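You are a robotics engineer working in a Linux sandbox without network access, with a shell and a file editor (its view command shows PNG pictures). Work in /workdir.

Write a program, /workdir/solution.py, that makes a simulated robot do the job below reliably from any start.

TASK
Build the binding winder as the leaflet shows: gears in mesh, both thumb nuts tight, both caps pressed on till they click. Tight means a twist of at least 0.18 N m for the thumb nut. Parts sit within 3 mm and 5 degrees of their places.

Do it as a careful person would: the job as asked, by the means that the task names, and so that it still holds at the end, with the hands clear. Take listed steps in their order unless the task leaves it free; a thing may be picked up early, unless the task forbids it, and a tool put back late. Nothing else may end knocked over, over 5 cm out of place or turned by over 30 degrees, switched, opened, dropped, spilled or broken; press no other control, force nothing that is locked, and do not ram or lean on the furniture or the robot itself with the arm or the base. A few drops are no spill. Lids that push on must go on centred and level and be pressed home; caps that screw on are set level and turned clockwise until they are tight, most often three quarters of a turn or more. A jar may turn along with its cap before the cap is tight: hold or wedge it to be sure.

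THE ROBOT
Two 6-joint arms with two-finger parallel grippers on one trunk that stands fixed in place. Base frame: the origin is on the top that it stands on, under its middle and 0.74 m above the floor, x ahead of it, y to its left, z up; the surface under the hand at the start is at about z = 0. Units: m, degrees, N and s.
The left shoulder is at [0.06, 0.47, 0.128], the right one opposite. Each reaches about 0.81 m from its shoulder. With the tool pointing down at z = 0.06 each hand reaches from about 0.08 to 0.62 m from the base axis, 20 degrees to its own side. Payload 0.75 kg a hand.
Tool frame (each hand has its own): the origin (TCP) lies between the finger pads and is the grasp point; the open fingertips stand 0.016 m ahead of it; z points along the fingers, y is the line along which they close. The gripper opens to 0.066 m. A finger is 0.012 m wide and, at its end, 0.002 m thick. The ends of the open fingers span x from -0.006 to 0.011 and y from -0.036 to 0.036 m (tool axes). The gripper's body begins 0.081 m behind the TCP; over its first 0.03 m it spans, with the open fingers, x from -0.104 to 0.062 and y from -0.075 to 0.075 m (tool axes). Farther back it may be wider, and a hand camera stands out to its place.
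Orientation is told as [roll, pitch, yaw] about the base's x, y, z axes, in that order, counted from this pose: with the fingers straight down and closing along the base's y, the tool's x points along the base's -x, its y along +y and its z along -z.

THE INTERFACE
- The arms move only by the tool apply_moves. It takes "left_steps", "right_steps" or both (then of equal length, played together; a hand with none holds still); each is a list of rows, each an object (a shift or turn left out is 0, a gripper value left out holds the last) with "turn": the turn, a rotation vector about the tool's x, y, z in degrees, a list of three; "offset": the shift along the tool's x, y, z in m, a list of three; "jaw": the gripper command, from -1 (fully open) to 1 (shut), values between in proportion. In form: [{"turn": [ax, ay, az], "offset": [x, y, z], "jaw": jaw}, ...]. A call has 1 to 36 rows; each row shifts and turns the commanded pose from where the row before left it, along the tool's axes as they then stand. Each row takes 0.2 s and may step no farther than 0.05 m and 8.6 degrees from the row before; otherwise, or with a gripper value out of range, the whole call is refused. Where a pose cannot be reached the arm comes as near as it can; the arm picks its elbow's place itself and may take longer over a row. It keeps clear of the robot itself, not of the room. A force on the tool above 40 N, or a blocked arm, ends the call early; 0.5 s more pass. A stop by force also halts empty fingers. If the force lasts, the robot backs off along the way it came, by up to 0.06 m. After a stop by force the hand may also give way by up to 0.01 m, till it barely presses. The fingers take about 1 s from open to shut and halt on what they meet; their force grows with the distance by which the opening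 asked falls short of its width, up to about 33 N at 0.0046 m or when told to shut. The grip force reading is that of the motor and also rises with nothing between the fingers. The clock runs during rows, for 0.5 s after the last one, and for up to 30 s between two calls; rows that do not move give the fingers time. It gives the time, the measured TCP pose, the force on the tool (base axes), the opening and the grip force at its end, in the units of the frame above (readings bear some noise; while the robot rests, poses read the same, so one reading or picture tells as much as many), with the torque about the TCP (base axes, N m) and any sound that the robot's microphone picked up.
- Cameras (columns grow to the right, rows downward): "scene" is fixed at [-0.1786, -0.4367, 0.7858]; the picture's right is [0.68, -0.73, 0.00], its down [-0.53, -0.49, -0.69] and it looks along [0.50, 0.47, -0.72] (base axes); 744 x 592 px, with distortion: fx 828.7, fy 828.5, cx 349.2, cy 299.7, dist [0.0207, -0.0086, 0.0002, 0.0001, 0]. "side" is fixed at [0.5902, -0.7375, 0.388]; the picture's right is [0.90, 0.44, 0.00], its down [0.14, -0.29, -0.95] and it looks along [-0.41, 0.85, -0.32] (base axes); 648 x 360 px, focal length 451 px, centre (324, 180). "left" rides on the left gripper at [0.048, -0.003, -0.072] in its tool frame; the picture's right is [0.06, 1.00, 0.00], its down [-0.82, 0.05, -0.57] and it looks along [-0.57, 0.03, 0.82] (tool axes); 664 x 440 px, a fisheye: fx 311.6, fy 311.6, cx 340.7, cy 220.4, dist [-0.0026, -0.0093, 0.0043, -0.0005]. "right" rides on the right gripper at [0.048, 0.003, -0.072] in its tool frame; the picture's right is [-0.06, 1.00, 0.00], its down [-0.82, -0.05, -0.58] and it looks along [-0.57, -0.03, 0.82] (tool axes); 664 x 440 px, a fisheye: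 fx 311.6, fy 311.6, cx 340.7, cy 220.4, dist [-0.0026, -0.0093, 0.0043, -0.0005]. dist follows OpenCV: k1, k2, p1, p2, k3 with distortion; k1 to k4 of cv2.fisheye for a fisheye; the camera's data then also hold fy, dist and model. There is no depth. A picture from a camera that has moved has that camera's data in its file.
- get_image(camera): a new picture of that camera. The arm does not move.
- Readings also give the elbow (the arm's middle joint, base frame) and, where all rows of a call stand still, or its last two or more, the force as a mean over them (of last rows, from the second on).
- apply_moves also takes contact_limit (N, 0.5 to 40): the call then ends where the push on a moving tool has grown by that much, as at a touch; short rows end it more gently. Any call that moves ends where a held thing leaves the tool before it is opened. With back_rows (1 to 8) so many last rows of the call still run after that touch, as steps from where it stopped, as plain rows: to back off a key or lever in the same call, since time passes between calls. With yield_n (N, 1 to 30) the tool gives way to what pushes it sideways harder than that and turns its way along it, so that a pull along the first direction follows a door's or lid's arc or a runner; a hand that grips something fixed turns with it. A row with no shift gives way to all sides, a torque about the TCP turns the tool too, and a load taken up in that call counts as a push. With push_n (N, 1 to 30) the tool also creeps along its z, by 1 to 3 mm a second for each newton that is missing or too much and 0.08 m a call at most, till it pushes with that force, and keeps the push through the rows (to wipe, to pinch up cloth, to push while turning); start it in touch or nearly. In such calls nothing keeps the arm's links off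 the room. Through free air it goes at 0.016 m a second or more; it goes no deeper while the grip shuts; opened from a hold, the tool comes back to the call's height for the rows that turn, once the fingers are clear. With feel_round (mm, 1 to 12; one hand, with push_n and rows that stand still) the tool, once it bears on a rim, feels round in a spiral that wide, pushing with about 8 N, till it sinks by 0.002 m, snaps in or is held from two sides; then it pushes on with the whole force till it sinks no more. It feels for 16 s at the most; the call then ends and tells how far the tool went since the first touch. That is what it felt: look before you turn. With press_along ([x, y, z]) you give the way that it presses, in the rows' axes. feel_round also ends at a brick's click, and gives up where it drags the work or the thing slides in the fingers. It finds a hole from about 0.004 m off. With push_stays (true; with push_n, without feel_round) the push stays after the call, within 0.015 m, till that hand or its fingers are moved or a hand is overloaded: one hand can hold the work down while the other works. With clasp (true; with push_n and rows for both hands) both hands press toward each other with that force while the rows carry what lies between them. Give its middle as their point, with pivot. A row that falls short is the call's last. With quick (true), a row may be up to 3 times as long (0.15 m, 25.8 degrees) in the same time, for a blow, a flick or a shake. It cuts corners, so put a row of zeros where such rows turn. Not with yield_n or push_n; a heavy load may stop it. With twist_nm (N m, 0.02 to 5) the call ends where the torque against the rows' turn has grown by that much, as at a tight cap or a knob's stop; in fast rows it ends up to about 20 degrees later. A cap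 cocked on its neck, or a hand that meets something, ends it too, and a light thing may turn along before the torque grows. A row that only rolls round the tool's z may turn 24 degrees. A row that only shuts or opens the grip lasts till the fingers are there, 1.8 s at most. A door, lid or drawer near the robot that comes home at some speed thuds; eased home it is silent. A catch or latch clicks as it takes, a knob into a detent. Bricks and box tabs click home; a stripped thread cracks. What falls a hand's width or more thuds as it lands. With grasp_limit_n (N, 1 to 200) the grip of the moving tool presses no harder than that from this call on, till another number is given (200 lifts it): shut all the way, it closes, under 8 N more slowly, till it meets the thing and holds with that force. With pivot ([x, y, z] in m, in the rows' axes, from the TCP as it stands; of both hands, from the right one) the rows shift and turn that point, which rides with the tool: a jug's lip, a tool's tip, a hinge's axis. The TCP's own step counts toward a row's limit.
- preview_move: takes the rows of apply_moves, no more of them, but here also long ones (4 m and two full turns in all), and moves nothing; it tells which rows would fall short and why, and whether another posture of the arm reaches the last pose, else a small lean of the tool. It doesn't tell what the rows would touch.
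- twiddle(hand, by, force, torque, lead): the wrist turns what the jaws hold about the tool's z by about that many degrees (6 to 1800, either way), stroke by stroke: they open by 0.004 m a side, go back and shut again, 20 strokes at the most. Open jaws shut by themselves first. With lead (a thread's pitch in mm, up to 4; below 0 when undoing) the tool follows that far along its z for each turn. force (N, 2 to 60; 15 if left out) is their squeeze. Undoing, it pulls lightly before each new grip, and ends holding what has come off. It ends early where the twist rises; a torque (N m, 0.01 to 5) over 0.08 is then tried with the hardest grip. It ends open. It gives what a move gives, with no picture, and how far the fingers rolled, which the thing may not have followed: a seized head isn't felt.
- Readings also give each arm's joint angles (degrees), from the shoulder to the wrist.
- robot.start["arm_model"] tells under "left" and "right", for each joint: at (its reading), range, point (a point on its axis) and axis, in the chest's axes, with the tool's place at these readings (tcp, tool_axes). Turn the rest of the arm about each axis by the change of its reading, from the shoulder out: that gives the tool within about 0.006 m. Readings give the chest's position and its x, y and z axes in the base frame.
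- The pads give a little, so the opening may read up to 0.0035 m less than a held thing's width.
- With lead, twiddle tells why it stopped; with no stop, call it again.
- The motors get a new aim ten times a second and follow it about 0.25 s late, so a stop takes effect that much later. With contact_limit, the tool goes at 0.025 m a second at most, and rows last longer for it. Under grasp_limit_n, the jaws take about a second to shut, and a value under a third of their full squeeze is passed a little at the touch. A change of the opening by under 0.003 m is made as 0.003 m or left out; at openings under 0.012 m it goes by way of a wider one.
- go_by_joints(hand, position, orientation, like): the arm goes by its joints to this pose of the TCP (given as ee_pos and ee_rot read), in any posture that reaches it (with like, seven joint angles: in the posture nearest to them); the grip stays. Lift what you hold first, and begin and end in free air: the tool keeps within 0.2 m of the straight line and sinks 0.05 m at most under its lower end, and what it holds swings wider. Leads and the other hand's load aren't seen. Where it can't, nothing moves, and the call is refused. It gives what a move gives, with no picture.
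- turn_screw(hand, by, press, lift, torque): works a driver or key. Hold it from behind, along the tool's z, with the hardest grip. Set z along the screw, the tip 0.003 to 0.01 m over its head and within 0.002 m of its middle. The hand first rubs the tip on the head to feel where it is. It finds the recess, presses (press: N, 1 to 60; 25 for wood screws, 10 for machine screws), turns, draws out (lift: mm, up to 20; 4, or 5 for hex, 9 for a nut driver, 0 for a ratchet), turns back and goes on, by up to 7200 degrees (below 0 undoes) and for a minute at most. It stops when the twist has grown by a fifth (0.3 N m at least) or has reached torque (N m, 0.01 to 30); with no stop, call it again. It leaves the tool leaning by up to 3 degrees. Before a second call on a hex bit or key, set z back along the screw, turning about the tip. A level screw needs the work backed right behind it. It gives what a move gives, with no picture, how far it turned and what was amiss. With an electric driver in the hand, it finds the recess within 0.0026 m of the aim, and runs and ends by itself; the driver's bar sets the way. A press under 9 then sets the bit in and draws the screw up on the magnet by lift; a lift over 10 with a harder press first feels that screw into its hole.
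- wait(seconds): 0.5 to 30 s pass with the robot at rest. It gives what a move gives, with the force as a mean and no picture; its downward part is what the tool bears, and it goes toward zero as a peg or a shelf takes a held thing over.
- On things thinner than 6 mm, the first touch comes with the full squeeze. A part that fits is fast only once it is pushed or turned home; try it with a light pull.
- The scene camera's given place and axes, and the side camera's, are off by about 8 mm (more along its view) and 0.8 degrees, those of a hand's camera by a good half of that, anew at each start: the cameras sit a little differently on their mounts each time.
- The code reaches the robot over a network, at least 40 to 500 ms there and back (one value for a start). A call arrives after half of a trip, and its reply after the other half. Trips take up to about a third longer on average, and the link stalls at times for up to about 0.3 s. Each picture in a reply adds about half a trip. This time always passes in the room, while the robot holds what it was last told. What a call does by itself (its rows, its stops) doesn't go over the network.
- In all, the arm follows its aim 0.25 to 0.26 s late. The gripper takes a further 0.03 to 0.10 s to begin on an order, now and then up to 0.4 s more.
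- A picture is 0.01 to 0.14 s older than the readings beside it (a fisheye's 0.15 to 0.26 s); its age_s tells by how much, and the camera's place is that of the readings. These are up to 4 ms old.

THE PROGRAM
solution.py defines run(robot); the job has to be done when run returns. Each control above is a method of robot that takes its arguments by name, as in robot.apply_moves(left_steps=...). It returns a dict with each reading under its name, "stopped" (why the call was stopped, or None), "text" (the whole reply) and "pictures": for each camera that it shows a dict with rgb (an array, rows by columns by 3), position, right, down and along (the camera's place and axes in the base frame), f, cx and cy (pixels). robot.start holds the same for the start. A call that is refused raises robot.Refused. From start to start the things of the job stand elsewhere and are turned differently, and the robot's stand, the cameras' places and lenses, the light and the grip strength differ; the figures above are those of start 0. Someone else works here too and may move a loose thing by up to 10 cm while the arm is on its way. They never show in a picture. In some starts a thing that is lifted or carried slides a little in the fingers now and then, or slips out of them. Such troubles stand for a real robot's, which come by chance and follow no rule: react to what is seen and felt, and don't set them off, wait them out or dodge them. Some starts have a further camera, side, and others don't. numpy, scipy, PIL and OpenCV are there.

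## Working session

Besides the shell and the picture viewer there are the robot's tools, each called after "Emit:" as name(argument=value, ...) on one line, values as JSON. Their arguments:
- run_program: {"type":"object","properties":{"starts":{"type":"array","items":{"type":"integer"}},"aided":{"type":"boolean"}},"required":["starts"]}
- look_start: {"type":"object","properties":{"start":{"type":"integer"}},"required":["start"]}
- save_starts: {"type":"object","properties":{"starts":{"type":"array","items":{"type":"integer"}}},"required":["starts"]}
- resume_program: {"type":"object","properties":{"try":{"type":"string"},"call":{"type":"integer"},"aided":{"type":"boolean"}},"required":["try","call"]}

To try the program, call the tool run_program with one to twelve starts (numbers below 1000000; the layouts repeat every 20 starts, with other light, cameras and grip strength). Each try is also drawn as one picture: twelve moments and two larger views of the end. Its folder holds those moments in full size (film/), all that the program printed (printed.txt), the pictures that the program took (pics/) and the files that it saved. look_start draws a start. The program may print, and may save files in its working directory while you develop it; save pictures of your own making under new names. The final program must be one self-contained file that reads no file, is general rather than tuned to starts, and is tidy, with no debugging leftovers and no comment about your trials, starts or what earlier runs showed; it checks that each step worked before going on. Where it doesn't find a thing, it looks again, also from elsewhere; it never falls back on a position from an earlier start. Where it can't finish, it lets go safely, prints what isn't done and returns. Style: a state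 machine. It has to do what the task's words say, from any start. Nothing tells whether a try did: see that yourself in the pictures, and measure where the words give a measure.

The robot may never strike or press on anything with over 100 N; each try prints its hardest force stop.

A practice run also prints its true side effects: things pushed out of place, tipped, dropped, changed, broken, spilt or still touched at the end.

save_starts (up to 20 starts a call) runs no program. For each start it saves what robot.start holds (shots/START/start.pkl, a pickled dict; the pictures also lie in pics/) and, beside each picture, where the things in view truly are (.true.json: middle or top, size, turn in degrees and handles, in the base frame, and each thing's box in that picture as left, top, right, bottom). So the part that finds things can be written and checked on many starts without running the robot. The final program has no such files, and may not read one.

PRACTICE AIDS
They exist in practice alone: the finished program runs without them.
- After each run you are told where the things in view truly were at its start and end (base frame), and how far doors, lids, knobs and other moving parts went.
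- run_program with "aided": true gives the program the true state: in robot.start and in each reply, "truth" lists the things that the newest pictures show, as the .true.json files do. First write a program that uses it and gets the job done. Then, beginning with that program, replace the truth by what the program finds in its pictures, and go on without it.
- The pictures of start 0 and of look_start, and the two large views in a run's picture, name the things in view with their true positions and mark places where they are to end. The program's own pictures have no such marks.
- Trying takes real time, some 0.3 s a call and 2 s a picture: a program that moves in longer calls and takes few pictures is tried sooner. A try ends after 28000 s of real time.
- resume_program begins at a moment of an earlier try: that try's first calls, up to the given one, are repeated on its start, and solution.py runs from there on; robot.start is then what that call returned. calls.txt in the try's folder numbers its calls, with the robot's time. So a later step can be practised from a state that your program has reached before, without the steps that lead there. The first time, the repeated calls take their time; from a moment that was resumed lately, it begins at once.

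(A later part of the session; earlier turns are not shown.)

```bash
cd /workdir && cat src/40_parts.py src/65_kit.py src/67_search.py
```

```text
# ---------------------------------------------------------------- the kit, the board and the hand

AXLES = {"large gear": -51.5, "middle gear": 9.0, "small gear": 51.5}
STUDS = (-125.0, 125.0)


def pin(diameter, z0, z1, at):
    """A steel pin with a chamfered tip."""
    return (Disc(diameter, z0, z1 - 1, at=at, rims="s"), Disc(diameter - 2, z1 - 1, z1, at=at, count=10, rims="t"))


def tall_gear(teeth, hub_top, square_top, peg, peg_top):
    return Solid(teeth, Disc(19.6, 10, hub_top, count=32, fillet=0.5),
                 Block(10, 10, hub_top, square_top - 2, counts=(4, 4)),
                 Block(8.2, 8.2, square_top - 2, square_top, counts=(3, 3), rims="T"),
                 Disc(peg, square_top, peg_top, count=12, fillet=0.8, rims="Ts"))


BOARD = Solid(Block(320, 760, 0, 12, counts=(30, 70), rims="t"))
BASE = Solid(Block(88.6, 288.4, 2, 18, fillet=2, rims="Tb", counts=(20, 50)),
             *(part for y, top in zip(AXLES.values(), (40.2, 46.2, 40.2)) for part in pin(7.8, 18, top, (0, y))),
             *(Disc(17.9, 18, 40.1, at=(0, y), count=20, rims="ts") for y in STUDS),
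             *(part for y in STUDS for part in pin(6, 40.1, 58.1, (0, y))))
PLATE = Solid(Block(40, 280.1, 0, 8.2, fillet=0.5, rims="Tb", counts=(10, 45)),
              *(Disc(size, 0, 8.2, at=(0, y), count=count, hole=True) for size, y, count in
                ((7.1, -125, 12), (21.7, -51.5, 24), (9.1, 8.8, 14), (21.7, 51.5, 24), (7.1, 125, 12))))
LARGE_GEAR = tall_gear(Teeth(24, (32.43, 2.72, 35.96, 1.98, 38.61, 0.88), 0, 10, rims="tb"),
                       31.5, 45.3, 3.9, 52)
SMALL_GEAR = tall_gear(Teeth(12, (14.28, 2.7, 17.96, 1.96, 20.48, 0.86), 0, 10, rims="tb"),
                       31.2, 55.3, 5.95, 62)
MIDDLE_GEAR = Solid(Teeth(16, (20.31, 2.68, 23.97, 2.0, 26.63, 0.93), 0, 10, rims="tb"),
                    Disc(20, 10, 20.9, count=32, fillet=0.5), Disc(8.3, 0, 20.9, count=16, hole=True))
REEL = Solid(Disc(56.1, 0, 2.05, count=48, rims="tb"), Disc(50.8, 2.05, 21.6, count=48, rims="bs"),
             Disc(56.1, 21.6, 23.66, count=48, rims="tb"),
             Block(10.67, 10.67, 0, 23.66, counts=(6, 6), hole=True))
CRANK = Solid(Disc(25.7, 0, 13.4, count=32, fillet=0.6),
              Block(10.6, 10.6, 0, 13.4, counts=(5, 5), hole=True),
              Block(41.4, 13, 0.3, 7.6, at=(30.7, 0), counts=(14, 5), fillet=0.5),
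              Disc(17.8, 7.6, 40.8, at=(43.9, 0), count=24, fillet=5.4, rims="Tbs"))
NUT = Solid(Disc(25.9, 0, 15.5, count=40, fillet=0.94))
CRANK_CAP = Solid(Disc(18.6, 0, 12.8, count=40, fillet=1.3))
REEL_CAP = Solid(Disc(27.7, 0, 12.9, count=40, fillet=1.2))
STICKS = Solid(*(Block(64, 9, -12, 0, at=(0, y)) for y in (-85, 85)))
LEAFLET = Solid(Block(315, 420, -1, 0, at=(157.5, 0), counts=(40, 40), rims="t"),
                Block(315, 434, -30, -1, at=(157.5, 0), rims=""))
LEAFLET_SLOPE = 57 * DEG
TRUNK_RADIUS = 60 * MM


def grid_lines():
    """The board's printed grid, sampled between its crossings."""
    groups = []
    for along, across, length, width in ((X, Y, 150, 370), (Y, X, 370, 150)):
        lines, marks = span(width, 20), span(length, 20)
        spots = lattice(np.r_[marks - 7, marks + 7], lines) * MM
        points = spots[:, :1] * along + spots[:, 1:] * across + UP * BOARD.height
        groups.append(Edges(points, np.tile(along, (len(points), 1)), np.tile(across, (len(points), 1)), Edges.LINE, 0.5))
    return Edges.join(groups)


GRID = grid_lines()

# A finger's edges in the tool's frame, y counted from its pad: two ends, the way out, samples.
FINGER_EDGES = (((-1.65, 0.2, 13.86), (-10.77, 2.71, -10.89), (-1, -1, 0), 16),
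                ((-11.68, 2.95, -13.44), (-20.19, 5.27, -36.94), (-1, -1, 0), 14),
                ((7.99, 0.1, 15.51), (0.5, 0.0, 15.31), (0, -1, 1), 10),
                ((9.06, 3.07, 13.0), (18.41, 23.65, -33.98), (1, 0, 0), 28),
                ((7.9, 5.82, -33.12), (9.82, 6.97, -43.42), (-1, 0, 0), 10),
                ((12.19, 7.04, -45.81), (17.92, 7.7, -51.87), (-1, 0, -1), 10),
                ((16.0, 7.76, -56.16), (6.01, 7.88, -56.07), (0, 0, 1), 12),
                ((-3.7, 13.89, -17.21), (-9.84, 21.18, -34.84), (1, 1, 0), 12))
FINGER_OUTLINE = np.array([[-32, 6, -60], [-21, 4, -37], [-2.6, -0.3, 16], [9, -0.3, 16], [10, 2.5, 16], [21, 25, -36],
                           [28, 26, -44], [31, 30, -49], [31, 120, -49], [0, 120, -75], [-32, 60, -75]]) * MM
FINGERTIP = np.array([3.0, 0.0, 15.5]) * MM
WIDE_OPEN = 66 * MM


def both_fingers(points, gap):
    return [(points + Y * gap / 2) * (1, side, 1) for side in (-1, 1)]


def finger_edges(gap):
    groups = []
    for a, b, out, count in FINGER_EDGES:
        lines = np.linspace(a, b, count) * MM
        for points, way in zip(both_fingers(lines, gap), both_fingers(np.tile(out, (count, 1)), 0)):
            groups.append(Edges(points, np.tile(unit(points[1] - points[0]), (count, 1)), unit(way), Edges.DARK))
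    return Edges.join(groups)


def hand_points(gap):
    """Points on the fingers, the gripper's body and its cameras, for keeping them clear of things."""
    tip, root = np.array([[[-2, 0, 15.5], [9, 0, 15.5], [9, 3, 15.5], [-2, 3, 15.5]],
                          [[-24, 6, -45], [21, 6, -45], [21, 30, -45], [-24, 30, -45]]]) * MM
    finger = np.linspace(tip, root, 9).reshape(-1, 3)
    body = np.vstack([lattice(span(30, 30), span(75, 25), (-65, -100)), lattice((45, 62), span(15, 15), (-62, -90)),
                      lattice((-104, -70), span(28, 28), (-85, -140)), lattice(span(35, 35), span(35, 35), (-200,))])
    return np.vstack(both_fingers(finger, gap) + [body * MM])



# ---------------------------------------------------------------- the parts and where they belong

class Part(Thing):
    """A piece of the kit; its dimensions are given in mm.

    paint, mark: its colour, and the circle that it is spotted by (y, z, radius, radius of the paint)
    seat: its place along and above the base
    width, tips: how wide it is where the fingers take it, and how high their tips then are
    gates: the heights above the seat at which it has to slip over something
    mate: the gear that it meshes with or sits on"""
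    trial_yaws = near_yaws = (0,)
    grasp_yaws = np.arange(0, 360, 15)
    leans = (0, 15, -15, 25, -25, 35, -35)
    pinch = FINGERTIP
    aim, twist, sway = 0.5 * MM, 3 * DEG, 0.4
    raised = (0,)
    rest, push, needs_fastening = 0.0, 8, False

    def __init__(self, name, solid, paint, mark, seat, width, tips, gates, mate=None):
        super().__init__(name, solid)
        self.paint, self.mark, self.mark_radii = paint, np.array([0, *mark[:2]]) * MM, np.array(mark[2:]) * MM
        self.seat = np.array([0, *seat]) * MM
        self.width, self.tips, self.gates = width * MM, tips * MM, np.array(gates) * MM
        self.mate = mate
        self.fastened = self.done = False

    def yaws(self, base):
        """The yaws, counted from the base's, at which it fits."""
        return np.arange(0, 360, 15) * DEG

    def seats(self, base):
        return base.pose @ upright(self.seat, self.yaws(base))

    def nearest_seat(self, base):
        seats = self.seats(base)
        return seats[np.argmin(np.abs(yaw_of(inv(seats) @ self.pose)))]

    def height(self, base):
        return self.pose[2, 3] - base.pose[2, 3] - self.seat[2]

    def stops(self):
        """The heights above its seat at which it can come to rest on its pin."""
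        return {0.0, abs(self.rest), *self.gates}

    def over_seat(self, base):
        return norm(apply(inv(base.pose), self.pose[:3, 3])[:2] - self.seat[:2]) < 3 * MM

    def grasps(self, leans):
        """Poses of the tool in the part's frame, and how far each leans."""
        yaw, lean = lattice(self.grasp_yaws, leans).T * DEG
        height = self.tips + 5.5 * MM * np.abs(np.sin(lean))
        return upright(height[:, None] * UP, yaw) @ spin(Y, lean) @ pose(FINGERS_DOWN) @ shift(-self.pinch), lean

    def opening(self):
        return min(self.width + 14 * MM, WIDE_OPEN)

    def headroom(self):
        """How far above the grasp the open fingers are clear of it."""
        return max(self.solid.height - self.tips + 12 * MM, 45 * MM)

    def offsets(self, gate):
        """Where to aim, try after try, when it catches at a gate."""
        return [np.eye(4)] * 2 + [upright(apply(spin(UP, 2.4 * k), X * (0.7 + 0.12 * k) * MM)) for k in range(8)]

    def corners(self):
        """Points round its foot."""
        return np.vstack([prism.points[::3] + UP * prism.z0 for prism in self.solid.prisms if not prism.hole])


class Gear(Part):
    twist, sway = 0.6 * DEG, 2

    def __init__(self, *args, **kw):
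        super().__init__(*args, **kw)
        self.pitch = self.solid.prisms[0].pitch
        self.trial_yaws = self.near_yaws = self.pitch * np.array([0, 1, -1]) / 3
        if isinstance(self.solid.prisms[2], Block):
            self.lookalikes, self.telltale = np.arange(0, 89 * DEG, self.pitch), Solid(*self.solid.prisms[2:4])

    def yaws(self, base):
        if self.mate is None:
            return np.arange(4) * np.pi / 2
        ahead = wrap(yaw_of(inv(base.pose) @ self.mate.pose) - np.pi / 2, self.mate.pitch) / self.mate.pitch
        return -np.pi / 2 + self.pitch * (np.arange(round(2 * np.pi / self.pitch)) + 0.5 - ahead)

    def offsets(self, gate):
        return spin(UP, self.pitch * np.array([0, 0, 1, -1, 2, -2, 3, -3, 4]) / 8) if gate else super().offsets(gate)


class Plate(Part):
    trial_yaws = np.arange(0, 360, 3) * DEG
    grasp_yaws = (90, 270)
    leans = (0, 10, -10, 20, -20)
    twist, sway = 0.2 * DEG, 2
    raised = (12 * MM, 0)

    def __init__(self, *args):
        super().__init__(*args)
        self.lookalikes, self.telltale = (0, np.pi), Solid(PLATE.prisms[3])

    def yaws(self, base):
        return np.zeros(1)


class Nut(Part):
    pinch = FINGERTIP * UP
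    rest, push, needs_fastening = 5.8 * MM, 4, True

    def stops(self):
        return {*np.linspace(0, self.rest, 4), *self.gates}


class Reel(Part):
    trial_yaws = np.arange(-45, 45, 10) * DEG
    twist, sway = 0.8 * DEG, 2

    def yaws(self, base):
        return yaw_of(inv(base.pose) @ self.mate.pose) + np.arange(4) * np.pi / 2

    def offsets(self, gate):
        return spin(UP, np.array([0, 0, 0, 0, 4, -4, 8, -8, 0, 0]) * DEG) @ super().offsets(gate)


class Crank(Reel):
    trial_yaws = np.arange(0, 360, 8) * DEG
    heading = -np.pi / 2

    def yaws(self, base):
        yaws = super().yaws(base)
        return yaws[[np.argmax(np.cos(yaws - self.heading))]]

    def grasps(self, leans):
        """Only those that keep the hand clear of its arm and its knob."""
        grasps, leans = super().grasps(leans)
        hands = [apply(shift(UP * up * MM) @ grasps, hand_points(self.opening())) for up in range(0, 36, 6)]
        clear = self.solid.distance(np.array(hands)).min((0, 2)) > 4.5 * MM
        return grasps[clear], leans[clear]


class Cap(Part):
    aim = 0.3 * MM
    rest, push, needs_fastening = -2 * MM, 24, True


def kit():
    """The parts in the leaflet's order."""
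    large = Gear("large gear", LARGE_GEAR, "red", (0, 10, 35.5, 26), (-51.5, 18), 19.6, 13.5, (22.2,))
    middle = Gear("middle gear", MIDDLE_GEAR, "white", (0, 10, 23.5, 16), (9, 18), 20, 13, (28.2, 10), large)
    small = Gear("small gear", SMALL_GEAR, "yellow", (0, 10, 17.5, 12), (51.5, 18), 19.6, 13.5, (22.2, 10), middle)
    return [large, middle, small,
            Plate("bridge plate", PLATE, "white", (51.5, 8.2, 10.8, 15), (0, 40.1), 40, 0.5, (18,)),
            *(Nut("thumb nut", NUT, "yellow", (0, 15.5, 12.9, 8), (y, 48.3), 25.9, 4, (9.8,)) for y in STUDS),
            Reel("reel", REEL, "white", (0, 23.7, 28, 18), (51.5, 49.3), 56.1, 15, (24,), small),
            Crank("crank", CRANK, "black", (0, 13.4, 12.8, 9.5), (-51.5, 49.5), 25.7, 3.5, (13.8,), large),
            Cap("crank cap", CRANK_CAP, "black", (0, 12.8, 9.3, 5), (-51.5, 63.3), 18.6, 3.5, (6.9,), large),
            Cap("reel cap", REEL_CAP, "green", (0, 12.9, 13.8, 8), (51.5, 73.3), 27.7, 3.5, (6.9,), small)]


# ---------------------------------------------------------------- finding the parts

class Finder:
    """Spots a part by a painted circle seen from above, then lays its whole shape on the pictures."""
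    CELL = 2 * MM

    def __init__(self, scene):
        self.scene = scene

    def hints(self, part, view):
        """Scores and pixels of the likeliest places of the part's mark."""
        across, along = np.arange(-0.3, 0.24, self.CELL), span(0.52, self.CELL)
        cells = np.stack(np.broadcast_arrays(across[:, None], along, part.mark[2] + part.raised[0] + 9 * MM), -1)
        places = apply(self.scene.board.pose, cells)
        pixels = view.pixels(places)
        sight = view.pose[:3, 3] - places
        seen = np.float32(view.within(view.free, pixels) & (unit(sight)[..., 2] > 0.5) & (norm(sight) < 0.45))
        edginess, paint = (view.sample(image, pixels) * seen for image in (view.edginess(), view.paint(part.paint)))

        def round_about(values, radius):
            steps = span(radius + 2 * self.CELL, self.CELL)
            ring = ramp(np.abs(np.hypot(steps[:, None], steps) - radius), self.CELL, 0)
            return cv2.filter2D(values, -1, np.float32(ring / ring.sum()))
        rim, inside = part.mark_radii
        score = round_about(edginess, rim) * round_about(paint, inside) * (1 - 0.8 * round_about(edginess, rim + 7 * MM))
        peaks = (score == cv2.dilate(score, np.ones((11, 11), np.uint8))) & (score > 0.08)
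        peaks[peaks] = self.scene.unhidden(places[peaks] + UP * 4 * MM, view.pose[:3, 3], part, self.scene.base)
        return sorted(zip(score[peaks], map(tuple, pixels[peaks])), reverse=True)[:4]

    def supports(self, part, place):
        """The planes that a part near this place may rest on: the board, the table, both at the board's rim,
        or a large flat thing."""
        board, half = self.scene.board.pose, BOARD.prisms[0].half
        local = apply(inv(board), place)[:2]
        side = np.argmax(np.abs(local) - half)
        beyond, out = abs(local[side]) - half[side], np.eye(3)[side] * np.sign(local[side])
        planes = [board @ shift(UP * (BOARD.height + rise)) for rise in part.raised if beyond < 20 * MM]
        if beyond > part.mark_radii[0] - 12 * MM:
            planes.append(board)
        if -20 * MM - part.solid.reach + part.mark_radii[0] < beyond < part.solid.reach + 12 * MM:
            rim = board @ shift(out * half[side] + UP * BOARD.height)
            planes += list(rim @ spin(np.cross(UP, out), np.array([10, 15, 20, 26, 32]) * DEG))
        for thing in self.scene.known(part, self.scene.leaflet):
            slab = thing.solid.prisms[0]
            if slab.reach > 0.1 and slab.outside(apply(inv(thing.pose), place)[:2]) < 20 * MM:
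                planes.append(thing.pose @ shift(UP * slab.z1))
        base = self.scene.base.pose
        if norm(apply(inv(base), place)[:2] - part.seat[:2]) < 50 * MM:
            planes += [base @ shift(UP * (part.seat[2] + height)) for height in part.stops()]
        return planes

    def settled(self, part, T):
        """The pose laid flat on the level support that it nearly rests on, if there is one."""
        for plane in self.supports(part, apply(T, part.mark)):
            if tilt_of(plane) < DEG and tilt_of(T) < 5 * DEG and abs(plane[2, 3] - T[2, 3]) < 1.5 * MM:
                return upright((*T[:2, 3], plane[2, 3]), yaw_of(T))
        return T

    def best_guess(self, part, view, starts, reach, ways=None):
        """The best of these poses, each shifted about along two ways, or else on its support."""
        offsets = lattice(span(reach, 1.5 * MM), span(reach, 1.5 * MM))
        offsets = shift(offsets[np.argsort(norm(offsets))] @ (starts[0, :3, :2] if ways is None else ways).T)
        blur = np.clip(round(0.6 * MM * view.focal[0] / norm((view.pose - starts[0])[:3, 3])), 1, 2)
        best, most = None, -np.inf
        for start in starts:
            edges = part.solid.edges(apply(inv(start), view.pose[:3, 3]))
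            scores = view.match(edges, inv(view.pose) @ offsets @ start, blur)
            if scores.max() > most:
                best, most = offsets[np.argmax(scores)] @ start, scores.max()
        return best

    def fit(self, part, views, guess, prior=None, reaches=(6, 3, 2)):
        """Fits the part to the views; notes how well its paint shows in the first, and how much of it does."""
        if prior is None:
            prior = stiffness((0.2, 0.2, 4), (4, 4, 0.3)) if tilt_of(guess) < 3 * DEG else stiffness(3, (4, 4, 1.5))
        source = self.scene.in_sight(part, guess)
        fit = Fit([(view, view.pose, source) for view in views], guess, prior, reaches)
        view = views[0]
        pixels = view.pixels(apply(fit.pose, part.mark + circle(part.mark_radii[1])))
        fit.paint = np.mean(view.sample(view.paint(part.paint), pixels[view.within(view.free, pixels)]).tolist() or 0)
        fit.shown = fit.count / len(part.solid.edges(apply(inv(fit.pose), view.pose[:3, 3])))
        fit.worth = fit.hits.sum() / (fit.count + 10) - 0.02 * (tilt_of(fit.pose) > 3 * DEG)
        return fit

    def examine(self, part, view, pixel):
        """Fits the part with its mark near this pixel, on each support. The hint may be off by some way, for a part's
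        side can pass for its top."""
        reach = 3 * MM if len(part.trial_yaws) > 3 else 12 * MM
        for plane in self.supports(part, view.on_level(pixel, part.mark[2] + 9 * MM)):
            camera = inv(plane) @ view.pose
            ray = camera[:3, :3] @ view.rays(pixel)
            mark = camera[:3, 3] + ray * (part.mark[2] - camera[2, 3]) / ray[2]
            starts = plane @ upright(mark, np.array(part.trial_yaws)) @ shift(-part.mark)
            yield self.fit(part, [view], self.best_guess(part, view, starts, reach))

    @staticmethod
    def showing(views, T):
        return [view for view in views
                if view.within(view.free, view.pixels(T[:3, 3])) and norm((view.pose - T)[:3, 3]) < 0.42]

    def vacant(self, part, T):
        """Whether the part would find room at this pose."""
        return self.scene.clearance(apply(T, circle(5 * MM, 4) + UP * 6 * MM), part) > 2 * MM

    def find(self, part, views, least=0.6):
        """Looks for a part in these views, and notes its pose if it is there."""
        hints = [(score, pixel, number) for number, view in enumerate(views) for score, pixel in self.hints(part, view)]
        found, of_seat = [], self.showing(views, self.scene.base.pose @ shift(part.seat))
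        if part.last_seen is not None and of_seat:
            found = [fit for fit in self.on_pin(part, of_seat, part.last_seen) if fit.paint > 0.4 and fit.worth > 0.55]
        for _, pixel, number in sorted(hints, reverse=True)[:12]:
            view = views[number]
            fits = [fit for fit in self.examine(part, view, np.array(pixel))
                    if fit.share > 0.55 and fit.paint > 0.5 and fit.shown > 0.5 and self.vacant(part, fit.pose)]
            for fit in sorted(fits, key=lambda fit: -fit.worth)[:3]:
                others = [other for other in self.showing(views, fit.pose) if other is not view]
                found.append(self.fit(part, [view] + others, fit.pose))
                say("  candidate", fit.pose[:3, 3] / MM, tilt_of(fit.pose) / DEG, "%.2f %.2f" % (fit.share, found[-1].worth), len(others))
            if sum(fit.worth > 0.65 for fit in found) > 2:
                break
        best = max(found, key=lambda fit: fit.worth, default=None)
        say("best", part.name, best and "%.2f" % best.worth, *("%.2f" % f.worth for f in sorted(found, key=lambda f: -f.worth) if norm((f.pose - best.pose)[:3, 3]) > 0.02))
        if best is None or best.worth < least:
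            return False
        part.put(self.settled(part, best.pose))
        self.vote(part, self.showing(views, best.pose))
        return True

    def follow(self, part, view, reach):
        """Refits a part that should lie within reach of where it was; tells whether it does."""
        starts = part.pose @ spin(UP, np.array(part.near_yaws))
        fit = max((self.fit(part, [view], guess) for guess in (part.pose, self.best_guess(part, view, starts, reach))),
                  key=lambda fit: fit.worth)
        say("follow %.2f %.1f" % (fit.share, fit.paint), fit.count, nudge_of(inv(part.pose) @ fit.pose) / spreads(1, 1))
        return self.accept(part, fit, part.carrier)

    @staticmethod
    def accept(part, fit, carrier):
        believable = fit.worth > (0.7 if fit.paint < 0.4 else 0.52 if part.paint == "white" else 0.42)
        if believable:
            part.put(fit.pose, carrier)
        return believable

    def follow_held(self, part, view):
        """Refits a part in the fingers, where it may have slid and swung."""
        hand, was = part.carrier.pose, part.pose
        firm, loose = stiffness((part.sway, part.sway, 3), (1.5, 1.5, 0.3)), stiffness(4, 3)
        fits = [self.fit(part, [view], was, firm, (5, 3, 2)), self.fit(part, [view], was, loose, (12, 6, 3, 2))]
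        if max(fit.worth for fit in fits) < 0.6:
            swung = hand @ shift(FINGERTIP) @ spin(Y, span(24, 6) * DEG) @ shift(-FINGERTIP) @ part.local
            fits.append(self.fit(part, [view], self.best_guess(part, view, swung, 12 * MM, hand[:3, ::2][:, :2]), loose))
        fits[0].worth += 0.05
        fit = max(fits, key=lambda fit: fit.worth)
        say("held", *("%.2f" % f.worth for f in fits), "p%.1f" % fit.paint, nudge_of(inv(hand) @ fit.pose @ inv(part.local))[:3] / DEG, (inv(hand) @ fit.pose - part.local)[:3, 3] / MM)
        return self.accept(part, fit, part.carrier)

    def on_pin(self, part, views, last):
        """Fits at each height at which the part may have come to rest on its pin, turned as it last was."""
        base = self.scene.base.pose
        starts = [base @ upright(part.seat + UP * height, yaw_of(inv(base) @ last)) for height in part.stops()]
        return [self.fit(part, views, start, stiffness((0.4, 0.4, 4), (0.6, 0.6, 0.1))) for start in starts]

    def follow_seated(self, part, view):
        """Refits a part on its pin; in doubt it is as high as the hand felt it to be."""
        fits = self.on_pin(part, [view], part.pose)
        fit = max(fits, key=lambda fit: fit.worth + 0.1 * (abs(fit.pose[2, 3] - part.pose[2, 3]) < 1.5 * MM))
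        say("on pin", *("%.0f:%.2f" % (h / MM, f.worth) for h, f in zip(part.stops(), fits)), "p%.1f" % fit.paint)
        return self.accept(part, fit, self.scene.base) and part.over_seat(self.scene.base)

    def follow_turn(self, part, view):
        """Keeps a seated part's yaw up to date, for the gears turn when they are touched. Tells whether it shows."""
        if len(part.trial_yaws) == 1 or isinstance(part, Plate) or norm((view.pose - part.pose)[:3, 3]) > 0.2:
            return False
        prior = stiffness((0.01, 0.01, 4), (0.3, 0.3, 0.01))
        fits = [self.fit(part, [view], start, prior, (4, 2)) for start in part.pose @ spin(UP, np.array(part.near_yaws))]
        fits[0].worth += 0.04
        fit = max(fits, key=lambda fit: fit.worth)
        shows = fit.worth > 0.5 and np.linalg.inv(fit.information)[2, 2] < DEG ** 2
        if shows:
            say("  turned", part.name, yaw_of(inv(part.pose) @ fit.pose) / DEG, "%.2f" % fit.worth) if abs(yaw_of(inv(part.pose) @ fit.pose)) > 1.5 * DEG else 0
            part.put(part.pose @ spin(UP, yaw_of(inv(part.pose) @ fit.pose)), part.carrier)
        return shows

    def vote(self, thing, views):
        """Decides between turns that look alike but for one telltale feature."""
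        if thing.telltale is None or not views:
            return
        poses, scores = thing.pose @ spin(UP, np.array(thing.lookalikes)), []
        for T in poses:
            sight = self.scene.in_sight(thing, T, thing.telltale)
            fit = Fit([(view, view.pose, sight) for view in views], T, stiffness(0.1, 0.1), (2,))
            scores.append(np.sum(fit.merit / (1 + (fit.miss / 0.7) ** 2)) / (fit.count + 5))
        say("vote", thing.name, np.array(scores) * 10)
        scores[0] += 0.02
        thing.put(poses[np.argmax(scores)], thing.carrier)
```

```bash
cd /workdir && cat src/50_kinematics.py src/55_arm.py src/70_plan.py
```

```text
# ---------------------------------------------------------------- kinematics

class Chain:
    """One arm's geometry: waist, shoulder, elbow and three wrist joints whose axes meet."""
    USED = [0, 1, 3, 4, 5, 6]

    def __init__(self, model, chest):
        self.at = np.radians(model["at"])[self.USED]
        self.range = np.radians(model["range"])[self.USED]
        self.points = apply(chest, np.array(model["point"])[self.USED])
        self.axes = unit(np.array(model["axis"])[self.USED]) @ chest[:3, :3].T
        self.tool = chest @ frame(model["tool_axes"], model["tcp"])
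        self.wrist = apply(inv(self.tool), self.points[4])

    def joint(self, index, change):
        rot = turn(change[..., None] * self.axes[index])
        return pose(rot, self.points[index] - rot @ self.points[index])

    def links(self, q):
        """How each link has moved from where the model has it."""
        moves = [self.joint(index, q[..., index] - self.at[index]) for index in range(6)]
        return list(itertools.accumulate(moves, np.matmul))

    def forward(self, q):
        return self.links(q)[5] @ self.tool

    def inverse(self, T):
        """The joint angles for a tool pose, elbow up; not numbers where it is out of reach."""
        axes, shoulder, elbow, wrist = self.axes, *self.points[[1, 2, 4]]
        goal = apply(T, self.wrist) - shoulder
        waist = angle_about(axes[0], wrist - shoulder, goal)
        goal = (turn(-waist[..., None] * axes[0]) @ goal[..., None])[..., 0]
        upper, fore = elbow - shoulder, wrist - elbow
        bend = angle_about(axes[2], upper, fore)
        cosine = (dot(goal, goal) - upper @ upper - fore @ fore) / (2 * norm(upper) * norm(fore))
        fold = np.sign(bend) * np.arccos(np.clip(cosine, -1, 1)) - bend
        lift = angle_about(axes[1], upper + turn(fold[..., None] * axes[2]) @ fore, goal)
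        arm = self.joint(0, waist) @ self.joint(1, lift) @ self.joint(2, fold)
        rest = (inv(arm) @ T @ inv(self.tool))[..., :3, :3]
        pointing = rest @ axes[5]
        crook = angle_about(axes[4], axes[3], axes[5])
        pitch = np.sign(crook) * np.arccos(np.clip(pointing @ axes[3], -1, 1)) - crook
        twist = angle_about(axes[3], turn(pitch[..., None] * axes[4]) @ axes[5], pointing)
        rest = inv(self.joint(3, twist) @ self.joint(4, pitch))[..., :3, :3] @ rest
        roll = angle_about(axes[5], axes[4], rest @ axes[4])
        q = wrap(self.at + np.stack([waist, lift, fold, twist, pitch, roll], -1))
        return np.where(np.abs(cosine[..., None]) < 1, q, np.nan)

    def room(self, q):
        """The least angle between any joint and the end of its range."""
        return np.nan_to_num(np.minimum(q - self.range[:, 0], self.range[:, 1] - q).min(-1), nan=-1.0)


class Calibration:
    """Where the hand truly is for given joint readings, learnt from what its camera sees.

    The unknowns are the joints' offsets, the place of the arm's foot and that of the hand on its flange."""
    NOISE = spreads(0.12, 0.35)

    def __init__(self, chain):
        self.chain = chain
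        self.x = np.zeros(18)
        self.prior = np.diag(np.r_[np.full(6, 3 * DEG), spreads((0.5, 0.5, 6), (30, 30, 3)), spreads(0.5, 2)] ** -2.0)
        self.information = self.prior
        self.sightings = []
        self.local = np.eye(4)

    def model(self, q, x):
        return nudge(x[..., 6:12]) @ self.chain.forward(q + x[..., :6]) @ nudge(x[..., 12:])

    def tool(self, q):
        return self.model(q, self.x) @ self.local

    def joints(self, T):
        flange = inv(nudge(self.x[6:12])) @ T @ inv(nudge(self.x[12:]) @ self.local)
        return self.chain.inverse(flange) - self.x[:6]

    def slopes(self, q):
        varied = self.model(q[..., None, :], self.x + 1e-5 * np.eye(18))
        return np.swapaxes(nudge_of(inv(self.model(q, self.x))[..., None, :, :] @ varied), -1, -2) / 1e-5

    def doubt(self, q):
        """The covariance of the tool's pose, in its own frame."""
        slopes = self.slopes(q)
        return slopes @ np.linalg.solve(self.information, slopes.T) + np.diag((2 * self.NOISE) ** 2)

    def learn(self, q, tool, covariance):
        weight = np.linalg.inv(covariance + np.diag(self.NOISE ** 2))
        self.sightings = self.sightings[:8] + self.sightings[8:][-30:] + [(q, tool, weight)]
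        self.solve()

    def solve(self):
        q, tools, weights = map(np.array, zip(*self.sightings))
        trust = np.ones(len(q))
        for sweep in range(5):
            misses, slopes = nudge_of(inv(self.model(q, self.x)) @ tools), self.slopes(q)
            if sweep > 1:
                trust = 1 / (1 + np.einsum("ni,nij,nj->n", misses, weights, misses) / 15)
            pulls = np.swapaxes(slopes, 1, 2) @ weights * trust[:, None, None]
            self.information = self.prior + (pulls @ slopes).sum(0)
            push = np.einsum("nij,nj->i", pulls, misses) - self.prior @ self.x
            self.x = self.x + np.linalg.solve(self.information, push)

    def pin(self, q, tool):
        """Makes the model agree exactly with the newest sighting."""
        self.local = inv(self.model(q, self.x)) @ tool

    def rebase(self, change):
        self.sightings = [(q, change @ tool, weight) for q, tool, weight in self.sightings]
        self.x[6:12] = nudge_of(change @ nudge(self.x[6:12]))
        self.solve()
        self.local = np.eye(4)


# ---------------------------------------------------------------- arms

class Arm:
    """Moves one arm by true poses, leading each joint's aim by as much as friction holds that joint back."""
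    LEAD = np.array([0.12, 0.75, 0.3, 0.15, 0.15, 0.15]) * DEG
    SLACK = np.array([0.01, 0.02, 0.02, 0.04, 0.04, 0.1]) * DEG
    SHOULDER, ELBOW, WRIST = 1, 2, [3, 4, 5]
    SHOULDER_SPRING, ELBOW_SPRING = 265, 227
    WAIST_STOP = 76 * DEG

    def __init__(self, robot, side):
        start = robot.start
        self.robot, self.side = robot, side
        self.chain = Chain(start["arm_model"][side], frame(start["chest axes"], start["chest position"]))
        self.calibration = Calibration(self.chain)
        self.roll_sign = np.sign(self.chain.axes[5] @ self.chain.tool[:3, 2])
        self.shut = self.clicked = False
        self.note(start)
        self.aim, self.aim_known = self.q, True
        self.sag = np.array([0, -0.2, 0, 0, 0, 0]) * DEG
        self.mount = self.told_mount = inv(self.read) @ View(start["pictures"][side]).pose
        self.pictures, self.cast = 1, np.ones(3, np.float32)
        self.load = None

    def note(self, reply):
        rot = Rotation.from_euler("xyz", reply[f"{self.side}_ee_rot"], degrees=True).as_matrix()
        self.read = pose(rot @ FINGERS_DOWN, reply[f"{self.side}_ee_pos"])
        self.q = self.chain.inverse(self.read)
        self.gap = reply[f"{self.side}_finger_gap"]
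        self.twist = -self.read[:3, 2] @ reply[f"{self.side}_torque"]
        self.clicked |= any(sound in str(reply.get("heard")) for sound in ("snap", "click"))
        self.reply = reply  # say(
        if reply.get("heard"): say("HEARD", reply["heard"])

    @property
    def tool(self):
        return self.calibration.tool(self.q)

    pose = tool

    def room(self, poses):
        """How far the joints stay from their ends, and the arm from being stretched, from the trunk and from swinging
        its elbow out beyond its foot, where a wall may be; an angle, below zero where the arm may not go."""
        q = self.calibration.joints(poses)
        shoulder, elbow = self.chain.points[1:3]
        swung = apply(self.chain.links(q + self.calibration.x[:6])[1], elbow)
        inboard = (abs(shoulder[1]) + 15 * MM - np.abs(swung[..., 1])) / (100 * MM)
        margins = self.chain.room(q) - 3 * DEG, q[..., 2] - 27 * DEG, 3 * (self.WAIST_STOP - np.abs(q[..., 0])), inboard
        return np.nan_to_num(np.min(margins, 0), nan=-1.0)

    def allows(self, poses, slack=2 * DEG):
        """Whether the arm may pass through these poses; out of a bad place it may go by any way that is no worse."""
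        return self.room(poses).min() > min(self.room(self.tool), 0) - slack

    def rows(self, aims):
        """The rows that take the aim through these joint angles."""
        commands = self.chain.forward(np.vstack([self.aim, aims]))
        rows = []
        for a, b in zip(commands, commands[1:]):
            size = nudge_of(inv(a) @ b)
            pieces = between(a, b, np.linspace(0, 1, 2 + int(max(norm(size[:3]) / (8.4 * DEG), norm(size[3:]) / 0.049))))
            rows += [{"turn": (x[:3] / DEG).tolist(), "offset": x[3:].tolist()}
                     for x in nudge_of(inv(pieces[:-1]) @ pieces[1:])]
        return rows

    def play(self, rows, **limits):
        """Plays rows; gives the reason if they were stopped."""
        for first in range(0, len(rows), 36):
            reply = self.robot.apply_moves(**{f"{self.side}_steps": rows[first:first + 36]}, **limits)
            self.note(reply)
            stopped = reply["stopped"] or next((key for key in reply if "out of reach" in key), None)
            if stopped:
                self.aim, self.aim_known = self.q, False
                return stopped
        return None

    def follow(self, path, gap=None, free=True):
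        """Goes through joint angles, a row for each. Moves through free air teach it how the joints sag."""
        q, aim, way, aims = self.q, self.q + self.sag, np.zeros(6), []
        rate = np.where(np.abs(path[-1] - q) > 2 * DEG, 0.8, 0.5)
        for target in path:
            moving = np.abs(target - q) > self.SLACK
            way = np.where(moving, np.sign(target - q), way)
            aim = np.where(moving, target + self.sag + way * self.LEAD, aim)
            q = np.where(moving, target, q)
            aims.append(aim)
        rows = self.rows(aims)
        if gap is not None:
            rows[0]["jaw"], self.shut = self.jaw(gap), gap == 0
        stopped = self.play(rows + [{}])
        if stopped:
            raise Stopped(f"the {self.side} hand was stopped: {stopped}")
        self.aim = aim
        surprise = free * (way != 0) * (q - self.q)
        if self.aim_known:
            self.sag = self.sag + rate * np.clip(surprise, -DEG, DEG)
        else:
            self.aim, self.aim_known = aim - surprise, bool(free and way[:3].all())

    @staticmethod
    def line(a, b, pace):
        """Poses on the straight way from a to b, easing in and out."""
        size = nudge_of(inv(a) @ b)
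        return between(a, b, eased(max(norm(size[:3]) / (6.5 * DEG), norm(size[3:]) / pace)))

    def sweep(self, a, b):
        """Like a line, but the hand turns the way round that its joints allow."""
        ends = self.calibration.joints(np.array([a, b]))
        if np.isnan(ends).any():
            return np.array([a, b])
        swing = max(np.abs(ends[1] - ends[0]).max(), norm(turn_of(a[:3, :3].T @ b[:3, :3])))
        share = eased(max(swing / (6.5 * DEG), norm((b - a)[:3, 3]) / (30 * MM)))[:, None]
        turned = self.calibration.tool(ends[0] + share * (ends[1] - ends[0]))
        return pose(turned[:, :3, :3], a[:3, 3] + share * (b - a)[:3, 3])

    def swing(self, a, b):
        """The way from a to b on which the joints turn evenly."""
        ends = self.calibration.joints(np.array([a, b]))
        if np.isnan(ends).any():
            return np.array([a, b])
        share = eased(max(np.abs(ends[1] - ends[0]).max() / (5 * DEG), norm((b - a)[:3, 3]) / (25 * MM)))[:, None]
        return self.calibration.tool(ends[0] + share * (ends[1] - ends[0]))

    def raised(self, poses, level):
        """These poses, each lifted towards a level as far as the arm can go."""
        rises = np.maximum(level - poses[:, 2, 3], 0)[:, None] * np.linspace(0, 1, 13)
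        steps = shift(rises[..., None] * UP) @ poses[:, None]
        able = np.cumprod(self.room(steps)[:, 1:] > -DEG, 1)
        return steps[np.arange(len(poses)), able.sum(1)]

    def go(self, poses, **how):
        if not self.allows(poses, 2.5 * DEG):
            raise Trouble(f"the {self.side} hand cannot reach that far")
        self.follow(self.calibration.joints(poses), **how)

    def move(self, goal, pace=15 * MM, **how):
        self.go(self.line(self.tool, goal, pace), **how)

    def slopes(self, point):
        """How a point that rides with the tool shifts, and how the tool's yaw turns, for each joint."""
        varied = self.calibration.tool(self.q + 1e-5 * np.eye(6))
        shifts = apply(varied, point) - apply(self.tool, point)
        return np.c_[shifts, turn_of(varied[:, :3, :3] @ self.tool[:3, :3].T)[:, 2]].T / 1e-5

    def trim(self, joints, changes, **how):
        """Moves a few joints, by a row for each of the changes, while friction keeps the others where they are."""
        steps = np.zeros((len(changes), 6))
        steps[:, joints] = changes
        self.follow(self.q + steps, **how)

    def sink(self, point, depth, **how):
        """Lowers a point by the shoulder alone, which keeps it on a known line."""
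        self.trim(self.SHOULDER, np.linspace(0.2, 1, 5) * -depth / self.slopes(point)[2, self.SHOULDER], **how)

    def sinking_way(self, point):
        way = self.slopes(point)[:3, self.SHOULDER]
        return -way / way[2]

    def bear(self, point, force):
        """Presses a point straight down by winding up the shoulder, and the elbow where its friction would give."""
        joints = [self.SHOULDER, self.ELBOW]
        torques = -self.slopes(point)[2, joints] * (force, max(force - 5, 0.5))
        self.trim(joints, np.linspace(0.25, 1, 4)[:, None] * torques / (self.SHOULDER_SPRING, self.ELBOW_SPRING), free=False)

    def relax(self):
        self.follow(self.q[None])

    def settle(self, tool, point=FINGERTIP, sideways=0.5 * MM, upward=1.2 * MM, twist=0.6 * DEG, run_up=DEG):
        """Corrects until a point that rides with the tool has come to its place. The last bit is done by the wrist,
        in one quick step after a run-up, for its joints stick in small steps."""
        for leeway in np.linspace(1, 2, 12):
            miss = apply(tool, point) - apply(self.tool, point)
            askew = turn_of(tool[:3, :3] @ self.tool[:3, :3].T)
            say("   settle", miss / MM, askew / DEG)
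            if miss[2] < -6 * MM and norm(miss[:2]) > 2.5 * MM * leeway:
                self.move(shift(-UP * miss[2]) @ tool, pace=2 * MM)
            elif norm(askew[:2]) > 1.3 * DEG * leeway or max(norm(miss[:2]), abs(miss[2])) > 4 * MM:
                self.move(tool, pace=2 * MM)
                if apply(self.tool, point)[2] > apply(tool, point)[2] + 7 * MM:
                    raise Trouble(f"something is in the way of the {self.side} hand")
            elif abs(miss[2]) > upward * leeway:
                self.sink(point, -miss[2])
            elif norm(miss[:2]) > sideways * leeway or abs(askew[2]) > twist * leeway:
                slopes = self.slopes(point)[np.ix_([0, 1, 3], self.WRIST)]
                step = np.linalg.solve(slopes, np.r_[miss[:2], askew[2]])
                step *= norm((slopes * step).T / (sideways, sideways, twist)) > 0.6
                back = -np.sign(step) * run_up * (np.abs(step) < 1.2 * DEG)
                self.trim(self.WRIST, [back, back, step])
            else:
                break

    @property
    def rolled(self):
        return self.roll_sign * self.aim[5]

    def roll(self, angle, step, **limits):
        """Turns the last joint alone, clockwise seen from behind. Tells whether the twist has stopped it."""
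        count = int(abs(angle) / step + 0.999) or 1
        stopped = self.play([{"turn": [0, 0, angle / count / DEG]}] * count + [{}], **limits)
        if not stopped:
            self.aim = self.aim + np.eye(6)[5] * self.roll_sign * angle
        elif "torque" not in stopped:
            raise Stopped(f"the {self.side} hand was stopped: {stopped}")
        return bool(stopped)

    @staticmethod
    def jaw(gap):
        return float(np.clip(1 - 2 * gap / WIDE_OPEN, -1, 1))

    def grip(self, gap):
        self.shut = gap == 0
        self.play([{"jaw": self.jaw(gap)}, {}])

    def holds(self):
        return self.shut and self.gap > 2.5 * MM

    def pause(self):
        self.note(self.robot.wait(seconds=0.5))

    def picture(self):
        """A picture of the hand's camera, with the pose that the calibration expects and the fingers masked."""
        view = View(self.robot.get_image(camera=self.side)["pictures"][self.side])
        self.pictures += 1
        drift = nudge_of(inv(self.told_mount) @ inv(self.read) @ view.pose)
        if norm(drift[3:]) < 1.2 * MM:
            self.told_mount = self.told_mount @ nudge(drift / self.pictures)
        self.q = self.chain.inverse(view.pose @ inv(self.told_mount))
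        view.pose, view.cast = self.tool @ self.mount, self.cast
        hidden = np.zeros(view.clear.shape, np.uint8)
        for outline in both_fingers(FINGER_OUTLINE, self.gap):
            points = np.linspace(outline, np.roll(outline, -1, 0), 8, axis=1).reshape(-1, 3)
            cv2.fillPoly(hidden, [np.int32(view.project(apply(inv(self.mount), points)))], 1)
        view.free = view.clear & (cv2.dilate(hidden, np.ones((5, 5), np.uint8)) == 0)
        return view

    def find_mount(self, picture):
        """Measures how the camera sits on the hand from where it sees the open fingers."""
        view, edges, told = View(picture), finger_edges(self.gap), inv(self.told_mount)
        guesses = shift(lattice(span(10, 1.25), span(10, 1.25), span(18, 2)) * MM) @ told
        guess = guesses[np.argmax(view.match(edges[::2], guesses, 3))]
        fit = Fit([(view, np.eye(4), lambda eye: edges)], guess, stiffness(0.5, 4), centre=told)
        self.mount = inv(fit.pose)
        return fit.share > 0.5



# ---------------------------------------------------------------- planning

class Move(typing.NamedTuple):
    """An arm, its tool's pose in the part's frame, and where the part is to go."""
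    arm: Arm
    grasp: np.ndarray
    goal: np.ndarray
    to_seat: bool


class Planner:
    def __init__(self, scene, arms):
        self.scene, self.arms = scene, arms
        self.shunned = []

    def effort(self, arm, tools, lift=UP * 45 * MM):
        """Grows as the arm comes to be stretched or twisted, and near poses that have failed it; endless where it
        cannot work or lift."""
        q = arm.calibration.joints(tools) / DEG
        cost = (np.maximum(55 - q[..., 2], 0) / 15) ** 2 + (q[..., 3] / 50) ** 2 + (q[..., 5] / 130) ** 2
        able = (arm.room(tools) > 2 * DEG) & (arm.room(shift(lift) @ tools) > 0)
        for other, tool in self.shunned:
            if other is arm:
                offset = nudge_of(inv(tool) @ tools)
                cost = cost + 8 * ((norm(offset[..., :3]) < 22 * DEG) & (norm(offset[..., 3:]) < 20 * MM))
        return np.where(able, cost, np.inf)

    def crowding(self, part, place, grasp):
        """Grows as the open hand comes near other things when it takes or leaves the part at this place."""
        hand = apply(place @ grasp, hand_points(part.opening()))
        free = [self.scene.clearance(hand + place[:3, 2] * up * MM, part) for up in (3, 12, 25, 45)]
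        if min(free) < 1.5 * MM:
            return np.inf
        return (max(12 * MM - min(free[1:]), 0) / (4 * MM)) ** 2 + 30 * (min(free) < 4.2 * MM)

    def best_goal(self, arm, part, grasp, goals, bound=np.inf):
        """The goal that is easiest with this grasp, and its cost, if that is below the bound."""
        best, efforts = None, 2 * self.effort(arm, goals @ grasp)
        for choice in np.argsort(efforts):
            if efforts[choice] >= bound:
                break
            cost = efforts[choice] + self.crowding(part, goals[choice], grasp)
            if cost < bound:
                best, bound = goals[choice], cost
        return best, bound

    def leg(self, part, start, goals, to_seat):
        """The easiest way to take the part from one place to one of the goals with a single grasp."""
        grasps, leans = part.grasps(part.leans)
        best, least = None, np.inf
        for arm in self.arms:
            takings = (leans / (15 * DEG)) ** 2 + self.effort(arm, start @ grasps, start[:3, 2] * part.headroom())
            hopes = takings + 2 * self.effort(arm, goals @ grasps[:, None]).min(1)
            for index in np.argsort(hopes):
                if hopes[index] >= least:
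                    break
                taking = takings[index] + self.crowding(part, start, grasps[index])
                if taking < least:
                    goal, cost = self.best_goal(arm, part, grasps[index], goals, least - taking)
                    if goal is not None:
                        best, least = Move(arm, grasps[index], goal, to_seat), taking + cost
        return best, least

    def spots(self, part, nearness):
        """Upright poses at free places on the board, the nearest places first."""
        places = apply(self.scene.board.pose, lattice(span(120, 15), span(330, 30), (12,)) * MM)
        ring = circle(part.solid.reach + 12 * MM)
        outline = np.vstack([ring, ring / 2, np.zeros(3)]) + UP * 11 * MM
        for place in places[np.argsort(nearness(places))]:
            if self.scene.clearance(outline + place, part) > 10 * MM:
                yield upright(place, np.arange(12) * np.pi / 6)

    def route(self, part):
        """The next move: straight to the seat where that is easy, else to a spot where it can be taken anew."""
        def reach_of_both(places):
            return np.max([norm((places - arm.chain.points[1])[:, :2]) for arm in self.arms], 0)
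        seats = part.seats(self.scene.base)
        best, least = self.leg(part, part.pose, seats, True)
        if least < 10:
            return best
        for spot in itertools.islice(self.spots(part, reach_of_both), 0, 18, 3):
            first, cost = self.leg(part, part.pose, spot, False)
            if first and cost + 5 < least:
                cost += 5 + self.leg(part, first.goal, seats, True)[1]
                if cost < least:
                    best, least = first, cost
        if best is None:
            raise Trouble(f"found no way to bring the {part.name} to its place")
        return best

    def nearby_spot(self, arm):
        """A free place where the arm can put down what it holds."""
        part = arm.load
        for spot in itertools.islice(self.spots(part, lambda places: norm(places - part.pose[:3, 3])), 60):
            goal = self.best_goal(arm, part, inv(part.local), spot, 8)[0]
            if goal is not None:
                return goal
        raise Trouble(f"found no place to put the {part.name} down")

    def from_above(self, part):
        """The arm and the grasp that best work on a seated part with the fingers straight down."""
        grasps = part.grasps((0,))[0]
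        seat = self.scene.base.pose @ shift(part.seat)
        costs = np.array([self.effort(arm, seat @ grasps) for arm in self.arms])
        if np.isinf(costs.min()):
            raise Trouble(f"cannot get at the {part.name} from above")
        arm, index = np.unravel_index(np.argmin(costs), costs.shape)
        return self.arms[arm], seat @ grasps[index]

    def way(self, arm, goal, gap):
        """Tool poses up, across and down to a goal. A load goes as low as is safe, an empty hand above all parts."""
        start, load = arm.tool, arm.load
        points = hand_points(gap)
        lowest = min(start[2, 3], goal[2, 3])
        if load:
            points = np.vstack([points, apply(load.local, load.corners())])
        elif norm((goal - start)[:2, 3]) > 40 * MM:
            lowest = max(lowest, 0.11)
        paths = [np.concatenate([[start], across]) for across in (arm.sweep(start, goal), arm.swing(start, goal))]
        if not self.scene.mapped:
            return next(filter(arm.allows, paths), paths[0])[1:]
        for margin, level, path in itertools.product((14 * MM, 6 * MM), np.arange(lowest, 0.26, 12 * MM), paths):
            path = arm.raised(path, level)
            dense = np.linspace(apply(path[:-1], points), apply(path[1:], points), 3)
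            if arm.allows(path) and self.scene.clearance(dense, load) > margin:
                return np.concatenate([arm.line(start, path[0], 15 * MM), path[1:], arm.line(path[-1], goal, 15 * MM)])
        raise Trouble(f"found no free way for the {arm.side} hand")
```

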